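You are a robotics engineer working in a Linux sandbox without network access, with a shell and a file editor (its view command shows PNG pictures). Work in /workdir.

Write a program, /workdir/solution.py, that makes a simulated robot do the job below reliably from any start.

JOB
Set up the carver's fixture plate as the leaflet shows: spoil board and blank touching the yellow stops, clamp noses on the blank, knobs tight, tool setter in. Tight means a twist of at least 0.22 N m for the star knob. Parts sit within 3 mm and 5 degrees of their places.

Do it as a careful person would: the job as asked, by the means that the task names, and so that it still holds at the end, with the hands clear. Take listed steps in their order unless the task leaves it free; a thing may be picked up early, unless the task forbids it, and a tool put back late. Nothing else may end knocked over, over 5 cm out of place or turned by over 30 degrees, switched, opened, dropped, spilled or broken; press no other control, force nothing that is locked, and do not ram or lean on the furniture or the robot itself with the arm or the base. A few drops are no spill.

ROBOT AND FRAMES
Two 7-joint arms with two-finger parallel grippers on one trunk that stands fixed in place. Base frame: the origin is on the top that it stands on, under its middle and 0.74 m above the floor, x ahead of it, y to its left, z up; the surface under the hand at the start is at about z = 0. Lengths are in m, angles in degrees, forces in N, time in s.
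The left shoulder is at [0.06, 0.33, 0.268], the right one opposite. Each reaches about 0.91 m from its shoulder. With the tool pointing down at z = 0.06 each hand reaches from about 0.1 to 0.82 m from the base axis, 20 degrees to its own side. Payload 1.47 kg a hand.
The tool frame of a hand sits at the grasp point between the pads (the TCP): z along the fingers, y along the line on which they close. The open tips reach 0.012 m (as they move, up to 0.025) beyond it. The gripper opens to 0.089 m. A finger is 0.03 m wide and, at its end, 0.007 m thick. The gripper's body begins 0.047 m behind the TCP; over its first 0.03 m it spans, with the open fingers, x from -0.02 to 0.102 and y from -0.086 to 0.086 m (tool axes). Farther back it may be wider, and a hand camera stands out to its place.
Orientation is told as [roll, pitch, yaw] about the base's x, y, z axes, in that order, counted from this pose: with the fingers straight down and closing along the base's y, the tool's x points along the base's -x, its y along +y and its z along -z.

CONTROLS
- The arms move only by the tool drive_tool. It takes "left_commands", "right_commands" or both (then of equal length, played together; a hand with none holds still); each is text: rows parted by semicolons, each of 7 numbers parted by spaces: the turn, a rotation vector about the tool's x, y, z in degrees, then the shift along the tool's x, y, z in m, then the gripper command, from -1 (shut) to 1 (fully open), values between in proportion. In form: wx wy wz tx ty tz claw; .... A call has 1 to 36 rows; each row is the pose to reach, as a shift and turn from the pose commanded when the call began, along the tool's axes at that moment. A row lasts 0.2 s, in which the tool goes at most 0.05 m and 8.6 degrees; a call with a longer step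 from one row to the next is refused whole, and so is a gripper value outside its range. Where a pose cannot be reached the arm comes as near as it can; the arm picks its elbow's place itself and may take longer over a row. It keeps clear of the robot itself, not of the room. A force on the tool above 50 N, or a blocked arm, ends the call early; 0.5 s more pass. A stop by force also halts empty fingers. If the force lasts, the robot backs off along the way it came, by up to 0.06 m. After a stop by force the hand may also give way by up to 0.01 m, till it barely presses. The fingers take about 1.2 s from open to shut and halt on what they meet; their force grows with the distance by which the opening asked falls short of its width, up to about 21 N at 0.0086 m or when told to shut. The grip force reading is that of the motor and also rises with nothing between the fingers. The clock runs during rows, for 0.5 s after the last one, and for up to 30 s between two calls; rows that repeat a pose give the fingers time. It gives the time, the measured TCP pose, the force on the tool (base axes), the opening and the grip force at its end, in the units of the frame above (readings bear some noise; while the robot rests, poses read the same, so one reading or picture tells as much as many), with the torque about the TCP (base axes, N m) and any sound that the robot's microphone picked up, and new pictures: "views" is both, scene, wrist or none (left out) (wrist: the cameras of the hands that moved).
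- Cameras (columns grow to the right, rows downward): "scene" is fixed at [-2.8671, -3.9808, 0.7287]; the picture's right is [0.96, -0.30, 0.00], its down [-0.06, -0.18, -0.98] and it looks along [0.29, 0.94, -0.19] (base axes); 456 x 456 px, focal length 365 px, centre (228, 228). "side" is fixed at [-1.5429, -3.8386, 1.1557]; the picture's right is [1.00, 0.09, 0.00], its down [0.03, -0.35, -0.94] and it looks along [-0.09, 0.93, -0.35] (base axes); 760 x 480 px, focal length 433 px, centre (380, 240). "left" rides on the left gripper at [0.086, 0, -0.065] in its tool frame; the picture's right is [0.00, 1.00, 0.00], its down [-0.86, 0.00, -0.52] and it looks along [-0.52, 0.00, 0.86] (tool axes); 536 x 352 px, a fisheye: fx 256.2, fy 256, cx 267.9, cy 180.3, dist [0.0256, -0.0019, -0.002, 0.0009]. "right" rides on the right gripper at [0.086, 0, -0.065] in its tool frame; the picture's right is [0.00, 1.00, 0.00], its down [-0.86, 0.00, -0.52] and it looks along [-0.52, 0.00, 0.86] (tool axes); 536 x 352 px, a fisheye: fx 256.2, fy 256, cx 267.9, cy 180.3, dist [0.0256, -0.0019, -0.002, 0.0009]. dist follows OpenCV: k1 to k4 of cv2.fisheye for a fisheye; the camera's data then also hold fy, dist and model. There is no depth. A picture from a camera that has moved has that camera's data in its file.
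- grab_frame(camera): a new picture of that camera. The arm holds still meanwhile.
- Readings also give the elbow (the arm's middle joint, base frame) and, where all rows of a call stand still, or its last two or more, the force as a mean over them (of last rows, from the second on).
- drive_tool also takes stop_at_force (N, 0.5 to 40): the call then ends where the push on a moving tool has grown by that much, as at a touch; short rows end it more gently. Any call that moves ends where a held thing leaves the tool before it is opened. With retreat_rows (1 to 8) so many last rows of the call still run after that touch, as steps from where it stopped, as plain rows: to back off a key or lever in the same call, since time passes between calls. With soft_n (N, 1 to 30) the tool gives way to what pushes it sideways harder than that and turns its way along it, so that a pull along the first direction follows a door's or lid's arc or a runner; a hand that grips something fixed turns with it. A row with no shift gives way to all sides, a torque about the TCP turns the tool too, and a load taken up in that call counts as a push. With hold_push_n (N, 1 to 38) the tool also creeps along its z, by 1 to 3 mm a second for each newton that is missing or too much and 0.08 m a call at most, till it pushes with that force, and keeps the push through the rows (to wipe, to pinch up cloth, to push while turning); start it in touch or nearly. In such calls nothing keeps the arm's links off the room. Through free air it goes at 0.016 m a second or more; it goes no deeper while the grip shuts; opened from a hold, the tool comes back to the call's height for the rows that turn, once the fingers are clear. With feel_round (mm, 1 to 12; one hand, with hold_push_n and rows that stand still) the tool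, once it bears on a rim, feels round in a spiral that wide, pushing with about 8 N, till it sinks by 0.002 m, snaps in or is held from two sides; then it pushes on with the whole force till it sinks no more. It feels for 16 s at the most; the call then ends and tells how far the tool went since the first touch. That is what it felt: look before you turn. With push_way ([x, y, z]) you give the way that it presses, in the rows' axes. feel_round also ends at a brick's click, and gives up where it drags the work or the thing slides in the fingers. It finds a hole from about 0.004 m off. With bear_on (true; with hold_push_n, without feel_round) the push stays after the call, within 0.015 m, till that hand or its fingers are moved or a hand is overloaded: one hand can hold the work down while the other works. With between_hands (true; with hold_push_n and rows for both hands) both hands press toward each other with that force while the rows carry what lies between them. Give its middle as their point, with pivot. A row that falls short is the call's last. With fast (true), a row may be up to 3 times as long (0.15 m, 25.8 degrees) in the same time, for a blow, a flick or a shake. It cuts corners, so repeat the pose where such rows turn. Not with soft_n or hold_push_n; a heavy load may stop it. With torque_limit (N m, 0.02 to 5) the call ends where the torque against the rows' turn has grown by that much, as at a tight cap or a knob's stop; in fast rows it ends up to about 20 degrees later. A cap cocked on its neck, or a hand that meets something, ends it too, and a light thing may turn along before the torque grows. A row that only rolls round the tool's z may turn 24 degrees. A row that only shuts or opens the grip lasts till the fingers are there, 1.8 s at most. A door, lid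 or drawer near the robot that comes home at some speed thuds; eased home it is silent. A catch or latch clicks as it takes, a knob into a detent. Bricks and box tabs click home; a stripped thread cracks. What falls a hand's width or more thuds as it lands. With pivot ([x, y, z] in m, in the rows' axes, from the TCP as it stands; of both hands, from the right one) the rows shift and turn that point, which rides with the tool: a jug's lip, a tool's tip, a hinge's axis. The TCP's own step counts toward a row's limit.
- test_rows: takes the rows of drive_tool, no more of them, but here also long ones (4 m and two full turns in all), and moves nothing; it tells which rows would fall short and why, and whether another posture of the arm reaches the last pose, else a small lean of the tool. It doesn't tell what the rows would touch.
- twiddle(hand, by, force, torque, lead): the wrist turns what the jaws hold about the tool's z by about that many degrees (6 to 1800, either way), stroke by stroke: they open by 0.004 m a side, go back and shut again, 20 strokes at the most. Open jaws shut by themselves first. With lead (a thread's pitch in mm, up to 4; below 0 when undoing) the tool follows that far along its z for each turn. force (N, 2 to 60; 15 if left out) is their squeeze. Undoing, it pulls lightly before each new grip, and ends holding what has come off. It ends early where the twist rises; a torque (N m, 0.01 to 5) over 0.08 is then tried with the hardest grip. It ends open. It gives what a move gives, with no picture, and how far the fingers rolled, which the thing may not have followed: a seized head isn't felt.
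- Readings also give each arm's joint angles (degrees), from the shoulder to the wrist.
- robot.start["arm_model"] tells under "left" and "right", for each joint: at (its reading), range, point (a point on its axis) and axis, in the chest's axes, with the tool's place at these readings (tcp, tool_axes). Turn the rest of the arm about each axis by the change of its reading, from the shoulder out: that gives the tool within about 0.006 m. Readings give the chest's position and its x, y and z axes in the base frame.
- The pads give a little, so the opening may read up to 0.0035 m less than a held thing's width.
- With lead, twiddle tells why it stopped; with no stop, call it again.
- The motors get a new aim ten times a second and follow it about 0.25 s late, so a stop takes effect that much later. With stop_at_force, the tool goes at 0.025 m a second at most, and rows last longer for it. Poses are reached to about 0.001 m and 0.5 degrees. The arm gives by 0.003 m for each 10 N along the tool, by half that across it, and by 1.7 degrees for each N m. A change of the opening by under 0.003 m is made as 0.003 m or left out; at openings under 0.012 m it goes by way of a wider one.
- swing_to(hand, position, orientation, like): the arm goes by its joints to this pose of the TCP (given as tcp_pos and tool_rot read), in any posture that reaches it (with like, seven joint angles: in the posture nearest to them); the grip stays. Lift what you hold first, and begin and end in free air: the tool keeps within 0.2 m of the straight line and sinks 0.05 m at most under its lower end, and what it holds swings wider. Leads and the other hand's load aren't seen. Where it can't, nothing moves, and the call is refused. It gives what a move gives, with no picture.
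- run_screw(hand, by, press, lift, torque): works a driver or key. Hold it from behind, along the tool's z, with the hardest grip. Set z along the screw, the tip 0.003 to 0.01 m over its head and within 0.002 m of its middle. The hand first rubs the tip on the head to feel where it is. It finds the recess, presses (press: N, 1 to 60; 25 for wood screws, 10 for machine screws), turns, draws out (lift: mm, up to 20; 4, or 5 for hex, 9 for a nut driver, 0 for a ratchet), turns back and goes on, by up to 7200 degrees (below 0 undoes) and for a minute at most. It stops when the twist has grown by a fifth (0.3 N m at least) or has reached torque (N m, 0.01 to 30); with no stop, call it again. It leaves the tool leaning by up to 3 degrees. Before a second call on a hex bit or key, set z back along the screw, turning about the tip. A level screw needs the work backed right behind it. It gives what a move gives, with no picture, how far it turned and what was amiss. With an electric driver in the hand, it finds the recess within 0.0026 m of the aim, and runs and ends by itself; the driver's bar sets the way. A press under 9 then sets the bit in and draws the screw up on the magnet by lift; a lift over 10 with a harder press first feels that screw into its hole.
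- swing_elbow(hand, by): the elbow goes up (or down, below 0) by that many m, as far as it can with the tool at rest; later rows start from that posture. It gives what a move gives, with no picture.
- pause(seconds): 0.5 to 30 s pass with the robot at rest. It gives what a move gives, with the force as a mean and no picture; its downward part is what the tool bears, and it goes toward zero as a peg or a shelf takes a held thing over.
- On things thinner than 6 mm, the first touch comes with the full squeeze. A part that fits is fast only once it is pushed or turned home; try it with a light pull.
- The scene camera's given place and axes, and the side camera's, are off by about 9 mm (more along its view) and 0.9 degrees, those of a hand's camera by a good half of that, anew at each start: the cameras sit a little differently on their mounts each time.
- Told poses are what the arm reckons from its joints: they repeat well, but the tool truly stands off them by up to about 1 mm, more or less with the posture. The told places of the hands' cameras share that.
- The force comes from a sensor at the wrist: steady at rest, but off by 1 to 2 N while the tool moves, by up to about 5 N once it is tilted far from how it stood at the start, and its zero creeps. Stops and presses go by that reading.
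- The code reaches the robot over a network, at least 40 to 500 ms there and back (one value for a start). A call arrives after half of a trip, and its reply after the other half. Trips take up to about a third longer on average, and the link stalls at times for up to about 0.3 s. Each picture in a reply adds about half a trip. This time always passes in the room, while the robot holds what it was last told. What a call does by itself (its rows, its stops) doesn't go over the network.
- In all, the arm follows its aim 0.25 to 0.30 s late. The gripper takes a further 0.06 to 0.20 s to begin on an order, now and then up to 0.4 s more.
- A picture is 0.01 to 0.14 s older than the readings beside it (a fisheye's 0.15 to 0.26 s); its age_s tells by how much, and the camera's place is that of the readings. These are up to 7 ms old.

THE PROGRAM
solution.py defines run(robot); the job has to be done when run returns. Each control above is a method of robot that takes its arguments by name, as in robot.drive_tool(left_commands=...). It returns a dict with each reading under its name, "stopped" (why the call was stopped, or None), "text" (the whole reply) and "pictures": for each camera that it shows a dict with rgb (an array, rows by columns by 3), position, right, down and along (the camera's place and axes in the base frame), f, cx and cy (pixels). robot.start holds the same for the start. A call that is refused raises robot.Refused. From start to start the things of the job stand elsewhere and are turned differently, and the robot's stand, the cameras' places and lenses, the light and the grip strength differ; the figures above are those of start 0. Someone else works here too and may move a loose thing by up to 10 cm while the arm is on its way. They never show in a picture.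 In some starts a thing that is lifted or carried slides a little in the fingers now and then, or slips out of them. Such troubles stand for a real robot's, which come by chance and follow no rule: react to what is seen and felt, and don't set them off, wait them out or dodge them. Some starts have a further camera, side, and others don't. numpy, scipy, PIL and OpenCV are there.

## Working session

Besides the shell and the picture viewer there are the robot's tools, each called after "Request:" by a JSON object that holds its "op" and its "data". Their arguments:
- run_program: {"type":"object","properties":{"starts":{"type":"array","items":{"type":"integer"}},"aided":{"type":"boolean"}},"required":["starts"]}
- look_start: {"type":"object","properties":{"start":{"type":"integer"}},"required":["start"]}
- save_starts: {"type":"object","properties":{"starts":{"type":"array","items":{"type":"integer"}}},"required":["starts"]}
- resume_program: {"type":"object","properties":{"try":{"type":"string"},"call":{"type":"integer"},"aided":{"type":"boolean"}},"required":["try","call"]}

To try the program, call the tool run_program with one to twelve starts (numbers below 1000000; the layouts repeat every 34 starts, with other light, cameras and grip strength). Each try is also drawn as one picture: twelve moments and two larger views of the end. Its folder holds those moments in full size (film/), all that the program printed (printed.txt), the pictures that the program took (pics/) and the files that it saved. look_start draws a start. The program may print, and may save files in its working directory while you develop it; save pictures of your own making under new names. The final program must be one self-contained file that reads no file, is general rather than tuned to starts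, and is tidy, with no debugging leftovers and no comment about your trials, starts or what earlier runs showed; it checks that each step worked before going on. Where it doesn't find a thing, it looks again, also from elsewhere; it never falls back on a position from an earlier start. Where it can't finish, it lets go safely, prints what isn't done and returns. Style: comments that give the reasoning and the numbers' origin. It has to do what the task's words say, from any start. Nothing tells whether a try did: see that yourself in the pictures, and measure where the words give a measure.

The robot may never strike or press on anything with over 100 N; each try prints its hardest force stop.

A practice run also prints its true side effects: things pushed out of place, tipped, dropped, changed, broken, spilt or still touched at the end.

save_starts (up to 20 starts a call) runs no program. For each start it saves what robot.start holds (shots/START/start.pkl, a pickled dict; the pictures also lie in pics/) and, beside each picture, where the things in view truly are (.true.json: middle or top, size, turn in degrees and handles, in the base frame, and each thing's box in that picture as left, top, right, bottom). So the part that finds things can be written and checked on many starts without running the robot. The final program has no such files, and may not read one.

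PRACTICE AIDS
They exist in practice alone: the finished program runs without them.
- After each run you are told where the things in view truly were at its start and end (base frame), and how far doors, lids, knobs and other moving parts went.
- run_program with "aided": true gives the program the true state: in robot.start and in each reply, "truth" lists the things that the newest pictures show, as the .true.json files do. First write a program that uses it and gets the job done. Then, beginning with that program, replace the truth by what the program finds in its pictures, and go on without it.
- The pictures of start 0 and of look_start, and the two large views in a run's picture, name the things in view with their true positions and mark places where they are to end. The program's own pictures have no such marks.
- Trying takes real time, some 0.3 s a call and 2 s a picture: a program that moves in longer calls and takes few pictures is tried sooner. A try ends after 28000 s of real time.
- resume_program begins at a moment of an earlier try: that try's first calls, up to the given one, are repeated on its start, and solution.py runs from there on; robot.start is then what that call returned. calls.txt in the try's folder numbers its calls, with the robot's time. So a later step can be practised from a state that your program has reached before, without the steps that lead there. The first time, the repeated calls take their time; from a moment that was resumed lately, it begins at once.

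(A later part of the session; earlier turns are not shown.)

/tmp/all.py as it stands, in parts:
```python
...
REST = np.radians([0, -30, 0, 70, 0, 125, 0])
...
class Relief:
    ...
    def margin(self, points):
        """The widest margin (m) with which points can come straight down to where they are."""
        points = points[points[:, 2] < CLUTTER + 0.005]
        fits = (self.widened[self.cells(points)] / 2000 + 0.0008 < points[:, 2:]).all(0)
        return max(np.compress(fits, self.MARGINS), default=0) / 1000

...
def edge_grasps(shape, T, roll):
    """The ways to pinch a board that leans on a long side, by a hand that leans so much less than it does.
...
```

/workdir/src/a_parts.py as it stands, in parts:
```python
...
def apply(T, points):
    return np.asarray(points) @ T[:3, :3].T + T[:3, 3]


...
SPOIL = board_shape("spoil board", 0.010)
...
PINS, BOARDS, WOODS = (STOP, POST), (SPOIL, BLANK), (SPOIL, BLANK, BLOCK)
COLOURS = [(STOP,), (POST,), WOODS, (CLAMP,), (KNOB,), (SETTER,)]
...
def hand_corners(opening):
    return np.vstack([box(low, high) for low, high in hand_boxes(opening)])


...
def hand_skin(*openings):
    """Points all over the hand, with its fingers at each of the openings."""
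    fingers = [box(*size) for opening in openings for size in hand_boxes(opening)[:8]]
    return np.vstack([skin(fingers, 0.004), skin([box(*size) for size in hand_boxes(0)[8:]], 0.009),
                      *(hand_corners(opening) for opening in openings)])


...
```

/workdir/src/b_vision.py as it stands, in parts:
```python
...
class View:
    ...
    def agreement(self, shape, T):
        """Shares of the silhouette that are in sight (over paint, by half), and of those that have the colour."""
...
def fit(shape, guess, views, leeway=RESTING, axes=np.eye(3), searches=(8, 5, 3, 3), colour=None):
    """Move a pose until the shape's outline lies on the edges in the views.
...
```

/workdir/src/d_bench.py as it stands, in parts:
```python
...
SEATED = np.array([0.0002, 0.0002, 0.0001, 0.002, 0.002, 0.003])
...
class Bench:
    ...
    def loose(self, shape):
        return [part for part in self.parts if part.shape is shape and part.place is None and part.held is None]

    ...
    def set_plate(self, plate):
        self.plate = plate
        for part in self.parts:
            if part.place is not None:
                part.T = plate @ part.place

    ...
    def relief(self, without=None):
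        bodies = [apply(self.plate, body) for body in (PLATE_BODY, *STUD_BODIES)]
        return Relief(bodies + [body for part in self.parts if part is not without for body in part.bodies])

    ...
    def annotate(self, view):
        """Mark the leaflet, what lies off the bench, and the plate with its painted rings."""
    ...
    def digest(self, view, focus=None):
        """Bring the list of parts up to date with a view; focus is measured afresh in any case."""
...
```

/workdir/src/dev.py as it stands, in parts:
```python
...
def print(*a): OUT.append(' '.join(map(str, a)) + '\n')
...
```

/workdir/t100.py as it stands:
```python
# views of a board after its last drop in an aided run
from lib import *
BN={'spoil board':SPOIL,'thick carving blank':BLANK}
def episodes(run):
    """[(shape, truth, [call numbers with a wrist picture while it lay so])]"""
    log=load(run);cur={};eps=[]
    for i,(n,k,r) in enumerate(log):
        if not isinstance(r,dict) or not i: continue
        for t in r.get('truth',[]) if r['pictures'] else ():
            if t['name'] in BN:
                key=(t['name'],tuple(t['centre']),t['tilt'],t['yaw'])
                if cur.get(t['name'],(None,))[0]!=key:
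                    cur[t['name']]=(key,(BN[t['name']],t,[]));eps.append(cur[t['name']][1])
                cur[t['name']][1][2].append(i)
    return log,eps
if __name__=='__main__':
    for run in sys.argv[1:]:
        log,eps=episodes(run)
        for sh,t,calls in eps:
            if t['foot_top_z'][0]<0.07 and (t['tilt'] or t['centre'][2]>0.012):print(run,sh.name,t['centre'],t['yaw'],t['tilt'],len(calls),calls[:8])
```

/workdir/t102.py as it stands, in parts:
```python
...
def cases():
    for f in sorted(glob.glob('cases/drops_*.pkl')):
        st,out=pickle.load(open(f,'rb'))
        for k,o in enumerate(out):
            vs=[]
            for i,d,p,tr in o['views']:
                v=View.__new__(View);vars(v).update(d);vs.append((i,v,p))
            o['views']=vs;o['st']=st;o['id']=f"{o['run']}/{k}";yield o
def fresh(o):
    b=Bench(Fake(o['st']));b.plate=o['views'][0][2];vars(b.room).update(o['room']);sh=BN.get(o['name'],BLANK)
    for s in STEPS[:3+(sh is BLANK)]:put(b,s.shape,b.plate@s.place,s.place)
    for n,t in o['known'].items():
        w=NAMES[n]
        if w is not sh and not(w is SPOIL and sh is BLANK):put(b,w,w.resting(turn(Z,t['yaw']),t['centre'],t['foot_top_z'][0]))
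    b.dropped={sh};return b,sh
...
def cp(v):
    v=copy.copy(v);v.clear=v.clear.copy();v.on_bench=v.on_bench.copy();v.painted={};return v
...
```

```bash
cd /workdir; export OMP_NUM_THREADS=1; python3 t101.py 056_start2 056_start3 056_start5 056_start11 056_start15 056_start17; for s in 5 3 17; do echo "=== $s"; grep -v "insert\|plate \|check\|in hand\|push \|stops \|against\|grip \|yellow" runs/056_start$s/dev.txt | cut -c1-200; done
```

```text
056_start2 spoil board [0.329, 0.335, 0.034] -139.0 25 [157, 160, 162]
056_start2 spoil board [0.319, 0.18, 0.023] 84.0 0 [185, 188]
056_start2 spoil board [0.336, 0.256, 0.036] 58.0 31 [204, 207]
056_start2 blank [0.317, 0.253, 0.043] -62.0 15 [323, 326, 328]
056_start2 blank [0.326, 0.196, 0.037] 96.0 180 [367, 369, 375, 383, 389, 391, 394]
056_start3 spoil board [0.339, 0.058, 0.038] -108.0 37 [136, 138, 143]
056_start3 spoil board [0.335, 0.058, 0.046] -107.0 90 [155, 158, 160]
056_start3 spoil board [0.314, 0.056, 0.023] 117.0 180 [198, 201]
056_start3 blank [0.328, 0.043, 0.043] -131.0 168 [274, 277, 279]
056_start3 blank [0.329, -0.008, 0.037] -86.0 180 [295, 297, 303, 305, 311, 320, 322]
056_start3 blank [0.29, 0.202, 0.018] -154.0 159 [371, 376]
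056_start5 spoil board [0.328, 0.213, 0.039] 75.0 39 [121, 124, 142, 147]
056_start5 spoil board [0.328, 0.213, 0.046] 75.0 90 [157, 160, 162]
056_start5 spoil board [0.358, 0.204, 0.042] 89.0 51 [199, 201, 206, 208, 212, 216, 222]
056_start11 spoil board [0.267, 0.169, 0.036] 97.0 29 [119, 122, 124]
056_start11 blank [0.272, 0.199, 0.046] 64.0 7 [267, 270, 272]
056_start11 spoil board [0.28, 0.148, 0.023] 93.0 0 [309, 312, 314, 316, 318, 328]
056_start15 spoil board [0.323, 0.208, 0.035] 103.0 27 [109, 112, 114]
056_start15 blank [0.343, 0.396, 0.021] 153.0 7 [227, 230, 232, 234]
056_start15 blank [0.329, 0.189, 0.042] -106.0 13 [250, 258, 272, 275, 277, 279]
056_start15 blank [0.325, 0.197, 0.037] -98.0 0 [295, 297, 303, 311, 317, 319, 321]
056_start17 spoil board [0.324, -0.101, 0.023] -94.0 0 [119, 122]
056_start17 spoil board [0.33, -0.057, 0.037] 62.0 32 [153, 156, 159]
056_start17 spoil board [0.33, -0.055, 0.046] 62.0 90 [169, 172, 174]
056_start17 blank [0.38, 0.001, 0.032] -50.0 12 [281, 284, 286]
056_start17 blank [0.332, -0.056, 0.045] -116.0 9 [302, 308, 314]
=== 5
[31] surveyed; missing {}
[106]    to pick spoil board roll 0 width 0.056 TRUE err [-0.1 -0.4  0.2] lean 0/0
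TEST DROP spoil board
spoil board: test drop.
[125]    to pick blank roll 0 width 0.056 TRUE err [-0.2 -0.2  0.2] lean 0/0
spoil board: no hand can get at it.
[149]    to pick spoil board roll -40 width 0.0493 TRUE err [ 0.3 -0.1 -1.1] lean 41/39
spoil board: the fingers did not close on it.
[163]    to pick spoil board roll 90 width 0.01 TRUE err [0.4 0.3 0.2] lean 90/90
[184]    to pick spoil board roll 0 width 0.056 TRUE err [0.6 0.1 0.3] lean 0/180
TEST DROP spoil board
spoil board: test drop.
spoil board: no hand can get at it.
spoil board: no hand can get at it.
spoil board: no hand can get at it.
spoil board: no hand can get at it.
spoil board: no hand can get at it.
spoil board: no hand can get at it.
no hand can get at it
ENOUGH
calls 233 cpu 94
=== 3
[28] surveyed; missing {}
[100]    to pick red heel post roll 0 width 0.022 TRUE err [-0.3  0.5 -0.4] lean 0/0
[121]    to pick spoil board roll 0 width 0.056 TRUE err [0.2 0.3 0.4] lean 0/0
TEST DROP spoil board
spoil board: test drop.
spoil board: no hand can get at it.
[145]    to pick spoil board roll 30 width 0.0535 TRUE err [ 1.   0.  -0.5] lean 38/37
spoil board: it did not come up with the hand.
[161]    to pick spoil board roll -90 width 0.01 TRUE err [0.7 1.2 0. ] lean 90/90
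[183]    to pick spoil board roll 0 width 0.056 TRUE err [ 1.2 -1.4  0.1] lean 0/180
TEST DROP spoil board
spoil board: test drop.
[202]    to pick spoil board roll 0 width 0.056 TRUE err [0.3 0.7 0.1] lean 0/180
TEST DROP spoil board
spoil board: test drop.
[221]    to pick spoil board roll 0 width 0.056 TRUE err [ 1.1  1.2 -1.2] lean 8/172
[233] board [ 0.46  0.95 -0.9 ]
[259]    to pick blank roll 0 width 0.056 TRUE err [0.6 0.1 0.7] lean 0/0
TEST DROP blank
blank: test drop.
[280]    to pick blank roll 0 width 0.056 TRUE err [ 0.7  0.4 -1.5] lean 12/168
[288] swing off by 32.6 deg
TEST DROP blank
blank: test drop.
blank: no hand can get at it.
blank: no hand can get at it.
blank: no hand can get at it.
[349] swing off by 33.5 deg
blank: no hand can get at it.
[356]    to pick blank roll 0 width 0.056 TRUE err [ 0.8 -0.1  0.5] lean 0/180
TEST DROP blank
blank: test drop.
[377]    to pick blank roll 0 width 0.056 TRUE err [ 0. -0.  1.] lean 21/159
[389] board [0.601 0.262 0.226]
The fixture is set up.
calls 417 cpu 90
=== 17
[34] surveyed; missing {}
[102]    to pick spoil board roll 0 width 0.056 TRUE err [-1.1 -0.3  1. ] lean 1/0
TEST DROP spoil board
spoil board: test drop.
[123]    to pick spoil board roll 0 width 0.056 TRUE err [-0.4  0.8  0.3] lean 0/0
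spoil board: it did not come up with the hand.
[138]    to pick spoil board roll 0 width 0.056 TRUE err [-0.   1.5  0.5] lean 0/0
TEST DROP spoil board
spoil board: test drop.
[161]    to pick spoil board roll 30 width 0.0535 TRUE err [-0.5  0.5 -1.7] lean 34/32
spoil board: the fingers did not close on it.
[175]    to pick spoil board roll -90 width 0.01 TRUE err [-0.7 -0.2  0.1] lean 90/90
[197]    to pick spoil board roll 0 width 0.056 TRUE err [-0.5  0.7  0.5] lean 0/180
[205] swing off by 142.0 deg
spoil board: the right arm was stopped on its way: stopped (right hand): the held thing left the tool; the commanded pose is now the measured one.
[216]    to pick spoil board roll 0 width 0.056 TRUE err [-0.8  0.7  0.6] lean 0/180
[225] REFUSED swing_to it found no way there; nothing moved
[227] REFUSED swing_to it found no way there; nothing moved
[229] REFUSED swing_to it found no way there; nothing moved
[232] REFUSED swing_to it found no way there; nothing moved
[239] board [ 0.94  0.72 -1.62]
[264]    to pick blank roll 0 width 0.056 TRUE err [-1.1 -0.4  0.6] lean 0/0
TEST DROP blank
blank: test drop.
[287]    to pick blank roll 0 width 0.056 TRUE err [-0.4  0.  -0.4] lean 12/12
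TEST DROP blank
blank: test drop.
blank: it is no longer where it was.
[316]    to pick blank roll 0 width 0.056 TRUE err [-0.2  0.  -0.9] lean 10/9
TEST DROP blank
blank: test drop.
[336]    to pick blank roll 0 width 0.056 TRUE err [-0.8  0.5  1.3] lean 11/11
[350] board [ 0.415  0.276 -0.553]
The fixture is set up.
calls 380 cpu 61
```

```bash
cd /workdir && export OMP_NUM_THREADS=1; python3 t102.py 056_ | cut -c1-165 | awk '/^==/{print;next} {sub(/ +\|/," |"); gsub(/misfit/,"m"); gsub(/range/,"r"); print}' | grep -v "| ok .*n[123] *$" ; echo; python3 t102.py 056_start5/2 056_start3/4 056_start15/3 056_start2/4 | cut -c1-165
```

```text
== 056_start11/0 spoil board [0.267, 0.169, 0.036] 29
== 056_start11/1 blank [0.272, 0.199, 0.046] 7
== 056_start11/2 spoil board [0.28, 0.148, 0.023] 0
   309 0.1s NONE | NONE ['blank', 'post ']
   312 0.0s NONE | NONE ['blank', 'post ']
   314 0.7s BAD err [-11.  -10.5  15.9] lean 10/0 m 0.48 r 0.21 n1 | BAD err [-11.  -10.5  15.9] lean 10/0 m 0.48 r 0.21 n1 
   316 0.0s NONE | BAD err [-11.  -10.5  15.9] lean 10/0 m 0.48 r 0.21 n1 
   318 0.0s NONE | BAD err [-11.  -10.5  15.9] lean 10/0 m 0.48 r 0.21 n1 
   328 1.8s BAD err [33.1 -3.5  0. ] lean 0/0 m 0.60 r 0.21 n1 | BAD err [-11.  -10.5  15.9] lean 10/0 m 0.48 r 0.21 n1 
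== 056_start15/0 spoil board [0.323, 0.208, 0.035] 27
== 056_start15/1 blank [0.343, 0.396, 0.021] 7
== 056_start15/2 blank [0.329, 0.189, 0.042] 13
   250 0.0s NONE | NONE ['spoil', 'post ']
   258 0.1s NONE | NONE ['spoil', 'post ']
== 056_start15/3 blank [0.325, 0.197, 0.037] 0
   295 0.0s NONE | NONE ['spoil', 'post ']
   297 0.0s NONE | NONE ['spoil', 'post ']
   303 0.0s NONE | NONE ['spoil', 'post ']
   311 0.0s NONE | NONE ['spoil', 'post ']
   317 0.0s NONE | NONE ['spoil', 'post ']
   319 0.6s BAD err [-8.8 -5.4 -9.7] lean 0/0 m 0.54 r 0.32 n1 | BAD err [-8.8 -5.4 -9.7] lean 0/0 m 0.54 r 0.32 n1 
== 056_start17/0 spoil board [0.324, -0.101, 0.023] 0
== 056_start17/1 spoil board [0.33, -0.057, 0.037] 32
== 056_start17/2 spoil board [0.33, -0.055, 0.046] 90
== 056_start17/3 blank [0.38, 0.001, 0.032] 12
   281 0.4s BAD err [-0.6  0.5 -4.9] lean 0/12 m 0.23 r 0.19 n1 | BAD err [-0.6  0.5 -4.9] lean 0/12 m 0.23 r 0.19 n1 
   284 0.5s ok  err [ 0.2 -0.9 -1.1] lean 11/12 m 0.19 r 0.16 n1 | BAD err [-0.3  0.8 -4.9] lean 0/12 m 0.26 r 0.16 n2 
== 056_start17/4 blank [0.332, -0.056, 0.045] 9
== 056_start2/0 spoil board [0.329, 0.335, 0.034] 25
== 056_start2/1 spoil board [0.319, 0.18, 0.023] 0
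== 056_start2/2 spoil board [0.336, 0.256, 0.036] 31
   204 0.9s BAD err [ -5.   -1.6 -12.7] lean 0/31 m 0.24 r 0.18 n1 | BAD err [ -5.   -1.6 -12.7] lean 0/31 m 0.24 r 0.18 n1 
== 056_start2/3 blank [0.317, 0.253, 0.043] 15
== 056_start2/4 blank [0.326, 0.196, 0.037] 180
   367 0.0s NONE | NONE ['spoil', 'post ']
   369 0.0s NONE | NONE ['spoil', 'post ']
   375 0.0s NONE | NONE ['spoil', 'post ']
   383 0.0s NONE | NONE ['spoil', 'post ']
   389 0.0s NONE | NONE ['spoil', 'post ']
== 056_start3/0 spoil board [0.339, 0.058, 0.038] 37
== 056_start3/1 spoil board [0.335, 0.058, 0.046] 90
== 056_start3/2 spoil board [0.314, 0.056, 0.023] 180
== 056_start3/3 blank [0.328, 0.043, 0.043] 168
== 056_start3/4 blank [0.329, -0.008, 0.037] 180
   295 0.1s NONE | NONE ['spoil', 'post ']
   297 0.0s NONE | NONE ['spoil', 'post ']
   303 0.1s NONE | NONE ['spoil', 'post ']
   305 0.0s NONE | NONE ['spoil', 'post ']
   311 0.1s NONE | NONE ['spoil', 'post ']
   320 0.7s BAD err [-9.2  0.9 -9.9] lean 0/0 m 0.42 r 0.30 n1 | BAD err [-9.2  0.9 -9.9] lean 0/0 m 0.42 r 0.30 n1 
   322 0.0s NONE | BAD err [-9.2  0.9 -9.9] lean 0/0 m 0.42 r 0.30 n1 
== 056_start3/5 blank [0.29, 0.202, 0.018] 159
== 056_start5/0 spoil board [0.328, 0.213, 0.039] 39
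   142 0.4s ok  err [ 0.1  0.2 -1.3] lean 40/39 m 0.07 r 0.18 n1 | ok  err [ 0.2  0.1 -0.9] lean 40/39 m 0.08 r 0.17 n2 ['post ', 'spoil
   147 0.4s ok  err [ 0.3 -0.  -1.5] lean 40/39 m 0.11 r 0.17 n1 | ok  err [ 0.3 -0.1 -1.1] lean 41/39 m 0.09 r 0.17 n3 ['post ', 'spoil
== 056_start5/1 spoil board [0.328, 0.213, 0.046] 90
== 056_start5/2 spoil board [0.358, 0.204, 0.042] 51
   199 1.7s BAD err [  1.3   1.7 -19.5] lean 40/51 m 0.07 r 0.18 n1 | BAD err [  1.3   1.7 -19.5] lean 40/51 m 0.07 r 0.18 n1 
[(('one', np.False_), 38), (('one', np.True_), 59), (('seq', False), 30), (('seq', np.True_), 67)]

== 056_start15/3 blank [0.325, 0.197, 0.037] 0
   295 0.0s NONE                                                                     | NONE ['spoil', 'post ']
   297 0.0s NONE                                                                     | NONE ['spoil', 'post ']
   303 0.0s NONE                                                                     | NONE ['spoil', 'post ']
   311 0.0s NONE                                                                     | NONE ['spoil', 'post ']
   317 0.0s NONE                                                                     | NONE ['spoil', 'post ']
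   319 0.5s BAD err [-8.8 -5.4 -9.7] lean 0/0 misfit 0.54 range 0.32 n1              | BAD err [-8.8 -5.4 -9.7] lean 0/0 misfit 0.54 range 0.32 n1 
   321 0.6s BAD err [16.6  6.5 18.2] lean 20/0 misfit 0.33 range 0.18 n1             | ok  err [-0.7 -0.  -1.5] lean 1/0 misfit 0.43 range 0.20 n2 
== 056_start2/4 blank [0.326, 0.196, 0.037] 180
   367 0.0s NONE                                                                     | NONE ['spoil', 'post ']
   369 0.0s NONE                                                                     | NONE ['spoil', 'post ']
   375 0.0s NONE                                                                     | NONE ['spoil', 'post ']
   383 0.0s NONE                                                                     | NONE ['spoil', 'post ']
   389 0.0s NONE                                                                     | NONE ['spoil', 'post ']
   391 0.5s ok  err [-1.2 -2.2 -1.5] lean 0/0 misfit 0.43 range 0.30 n1              | ok  err [-1.2 -2.2 -1.5] lean 0/0 misfit 0.43 range 0.30 n1 
   394 0.0s NONE                                                                     | ok  err [-1.2 -2.2 -1.5] lean 0/0 misfit 0.43 range 0.30 n1 
== 056_start3/4 blank [0.329, -0.008, 0.037] 180
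   295 0.0s NONE                                                                     | NONE ['spoil', 'post ']
   297 0.0s NONE                                                                     | NONE ['spoil', 'post ']
   303 0.0s NONE                                                                     | NONE ['spoil', 'post ']
   305 0.0s NONE                                                                     | NONE ['spoil', 'post ']
   311 0.0s NONE                                                                     | NONE ['spoil', 'post ']
   320 0.6s BAD err [-9.2  0.9 -9.9] lean 0/0 misfit 0.42 range 0.30 n1              | BAD err [-9.2  0.9 -9.9] lean 0/0 misfit 0.42 range 0.30 n1 
   322 0.0s NONE                                                                     | BAD err [-9.2  0.9 -9.9] lean 0/0 misfit 0.42 range 0.30 n1 
== 056_start5/2 spoil board [0.358, 0.204, 0.042] 51
   199 1.3s BAD err [  1.3   1.7 -19.5] lean 40/51 misfit 0.07 range 0.18 n1         | BAD err [  1.3   1.7 -19.5] lean 40/51 misfit 0.07 range 0.18 n1 
   201 1.6s ok  err [ 0.2  1.  -0.3] lean 52/51 misfit 0.06 range 0.17 n1            | ok  err [0.3 0.8 0. ] lean 52/51 misfit 0.07 range 0.16 n2 
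   206 0.7s ok  err [ 0.7  1.2 -1.3] lean 53/51 misfit 0.07 range 0.19 n1            | ok  err [ 0.5  0.7 -0. ] lean 52/51 misfit 0.08 range 0.16 n3 
   208 1.5s ok  err [-0.4  0.2 -1.7] lean 52/51 misfit 0.08 range 0.19 n1            | ok  err [-0.   0.4 -0.5] lean 52/51 misfit 0.07 range 0.17 n3 
   212 0.5s ok  err [ 1.   0.8 -1.4] lean 53/51 misfit 0.04 range 0.19 n1            | ok  err [0.6 0.6 0.1] lean 52/51 misfit 0.06 range 0.16 n3 
   216 1.0s ok  err [-0.7  1.1 -1.7] lean 51/51 misfit 0.08 range 0.19 n1            | ok  err [0.2 0.7 0.2] lean 52/51 misfit 0.09 range 0.16 n3 
   222 0.5s ok  err [ 0.3  1.2 -1.3] lean 52/51 misfit 0.07 range 0.19 n1            | ok  err [ 0.4  0.7 -0.8] lean 52/51 misfit 0.07 range 0.17 n3 
[(('one', False), 21), (('one', np.True_), 7), (('seq', False), 19), (('seq', np.True_), 9)]
```

```bash
cd /workdir && cat > t106.py <<'E'
from t102 import *
lib.COLOURS[:]=[WOODS]
for o in cases():
    if o['name']=='blank':
        out=[]
        for i,v,p in o['views']:
            b,sh=fresh(o);b.set_plate(p);v=cp(v);b.annotate(v);sp=b.parts[3]
            out.append('%.2f/%.2f'%(fit(SPOIL,sp.T,[v],SEATED*10)[1],v.agreement(SPOIL,sp.T)[0]))
        print(o['id'],o['t']['centre'],o['t']['tilt'],out)
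o=[o for o in cases() if o['id']=='056_start5/2'][0]
B,sh=fresh(o)
for i,v,p in o['views']:B.set_plate(p);B.digest(cp(v),(B.loose(sh)+[None])[0])
p=B.loose(sh)[0]
for a in B.arms:a.q=REST
print(apply(inv(B.plate)@p.T,sh.corners)*1000)
rel=B.relief(without=p)
for roll in np.arange(10,p.lean,10):
    gs=list(edge_grasps(sh,p.T,roll))
    print(roll,len(gs),[(rel.margin(apply(g.tool,hand_skin(round(g.width,4),round(g.width+.006,4)))),round(apply(g.tool,hand_corners(g.width))[:,2].min()*1000-18,1)) for g in gs][:12])
E
OMP_NUM_THREADS=1 python3 t106.py; grep -h "check spoil" runs/056*/dev.txt runs/04[6-9]*/dev.txt | awk '{print $6}' | sort -n | awk '{a[NR]=$1} END{print NR,a[1],a[int(NR/2)],a[int(NR*.9)],a[NR]}'
```

```text
055_start3/2 [0.323, 0.016, 0.044] 16 ['0.69/1.00', '0.54/0.94', '0.61/0.77', '0.60/1.00', '0.64/1.00', '0.61/1.00', '0.60/1.00']
056_start11/1 [0.272, 0.199, 0.046] 7 ['0.67/0.68', '0.69/0.68', '0.68/0.97']
056_start15/1 [0.343, 0.396, 0.021] 7 ['0.14/0.81', '0.43/0.78', '0.21/0.82', '0.22/0.86']
056_start15/2 [0.329, 0.189, 0.042] 13 ['0.61/1.00', '0.59/0.84', '0.72/1.00', '0.69/1.00', '0.59/1.00', '0.70/1.00']
056_start15/3 [0.325, 0.197, 0.037] 0 ['0.75/0.99', '0.31/0.89', '0.66/0.83', '0.66/0.94', '0.30/1.00', '0.74/1.00', '0.67/0.98']
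056_start17/3 [0.38, 0.001, 0.032] 12 ['0.20/1.00', '0.26/1.00', '0.51/0.66']
056_start17/4 [0.332, -0.056, 0.045] 9 ['0.58/0.92', '0.74/0.90', '0.47/1.00']
056_start2/3 [0.317, 0.253, 0.043] 15 ['0.56/0.80', '0.47/0.98', '0.64/0.98']
056_start2/4 [0.326, 0.196, 0.037] 180 ['0.66/1.00', '0.76/0.95', '0.24/0.76', '0.68/1.00', '0.58/1.00', '0.79/1.00', '0.73/1.00']
056_start3/3 [0.328, 0.043, 0.043] 168 ['0.56/0.95', '0.56/0.93', '0.50/1.00']
056_start3/4 [0.329, -0.008, 0.037] 180 ['0.52/0.97', '0.43/0.97', '0.72/0.94', '0.40/0.77', '0.74/1.00', '0.75/1.00', '0.64/0.88']
056_start3/5 [0.29, 0.202, 0.018] 159 ['0.17/0.46', '0.17/0.98']
[[ 44.5495 -83.9394  42.4782]
 [ 36.672  -83.7455  48.635 ]
 [ 10.0759 -83.3412  -1.649 ]
 [  2.1983 -83.1473   4.5079]
 [ 48.4839  96.0165  41.8441]
 [ 40.6064  96.2104  48.001 ]
 [ 14.0102  96.6147  -2.2831]
 [  6.1327  96.8086   3.8738]]
10.0 0 []
20.0 0 []
30.0 28 [(0.0, np.float64(-2.2)), (0.0, np.float64(-7.2)), (0.0, np.float64(-2.2)), (0.0, np.float64(-7.2)), (0.0, np.float64(-2.1)), (0.0, np.float64(-7.2)), (0.0, np.float64(-2.1)), (0.0, np.float64(-7.1)), (0.0, np.float64(-2.3)), (0.0, np.float64(-7.3)), (0.0, np.float64(-2.3)), (0.0, np.float64(-7.3))]
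40.0 28 [(0.0, np.float64(-1.2)), (0.0, np.float64(-6.6)), (0.0, np.float64(-1.2)), (0.0, np.float64(-6.5)), (0.0, np.float64(-1.1)), (0.0, np.float64(-6.5)), (0.0, np.float64(-1.1)), (0.0, np.float64(-6.4)), (0.0, np.float64(-1.3)), (0.0, np.float64(-6.6)), (0.0, np.float64(-1.3)), (0.0, np.float64(-6.6))]
50.0 28 [(0.0, np.float64(-0.1)), (0.0, np.float64(-5.5)), (0.0, np.float64(-0.1)), (0.0, np.float64(-5.5)), (0.0, np.float64(-0.0)), (0.0, np.float64(-5.5)), (0.0, np.float64(-0.0)), (0.0, np.float64(-5.4)), (0.0, np.float64(-0.2)), (0.0, np.float64(-5.6)), (0.0, np.float64(-0.2)), (0.0, np.float64(-5.6))]
37 0.03 0.07 0.10 0.14
```

```bash
cd /workdir && ls src && wc -l src/*.py && cat build.sh && ls runs 2>/dev/null | tail -5; ls | head -150 | tr '\n' ' '
```

```text
a_parts.py
b_vision.py
c_motion.py
d_bench.py
dev.py
e_plans.py
f_job.py
   292 src/a_parts.py
   586 src/b_vision.py
   483 src/c_motion.py
   351 src/d_bench.py
    57 src/dev.py
   284 src/e_plans.py
   493 src/f_job.py
  2546 total
#!/bin/bash
# ./build.sh [final | experiment.py]
cd /workdir
join() { for f in "$@"; do cat $f; echo; echo; done | sed -e :a -e '/^\n*$/{$d;N;ba' -e '}'; }
if [ "$1" = final ]; then join src/[a-z]_*.py | grep -v "^ *dev(" > solution.py; else join src/[a-z]_*.py $1 src/dev.py > solution.py; fi
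python3 -m py_compile solution.py && wc -l solution.py
056_start15
056_start17
056_start2
056_start3
056_start5
NOTES.md __pycache__ a1.txt a2.txt ba.pkl ba.py ba2.py base.py build.sh cam.py carve.py carve_left.pkl carve_right.pkl cases cl.py col.py dims.py dry.py e1.py e2.py e3.py e4.py e5.py e6.py e7.py e8.py e9.py e_x.py ed.py endg.py endm.py fin.py kin.py knobs.pkl lay.py lib.py m6.py mk_resume.py mont.py mp.py pics pv.py rp.py runs seq.py sheet.py shots solution.py src start0 t1.py t10.py t100.py t101.py t102.py t103.py t104.py t105.py t106.py t11.py t12.py t13.py t14.py t15.py t16.py t17.py t18.py t19.py t2.py t20.py t21.py t22.py t23.py t24.py t25.py t26.py t27.py t28.py t29.py t3.py t30.py t31.py t32.py t33.py t34.py t35.py t36.py t37.py t38.py t39.py t4.py t40.py t41.py t42.py t43.py t44.py t45.py t46.py t47.py t48.py t49.py t5.py t50.py t51.py t52.py t53.py t54.py t55.py t56.py t57.py t58.py t59.py t6.py t60.py t61.py t62.py t63.py t64.py t65.py t66.py t67.py t68.py t69.py t7.py t70.py t71.py t72.py t73.py t74.py t75.py t76.py t77.py t78.py t79.py t8.py t80.py t81.py t82.py t83.py t84.py t85.py t86.py t87.py t88.py t89.py t9.py t90.py t91.py t92.py t93.py 
```

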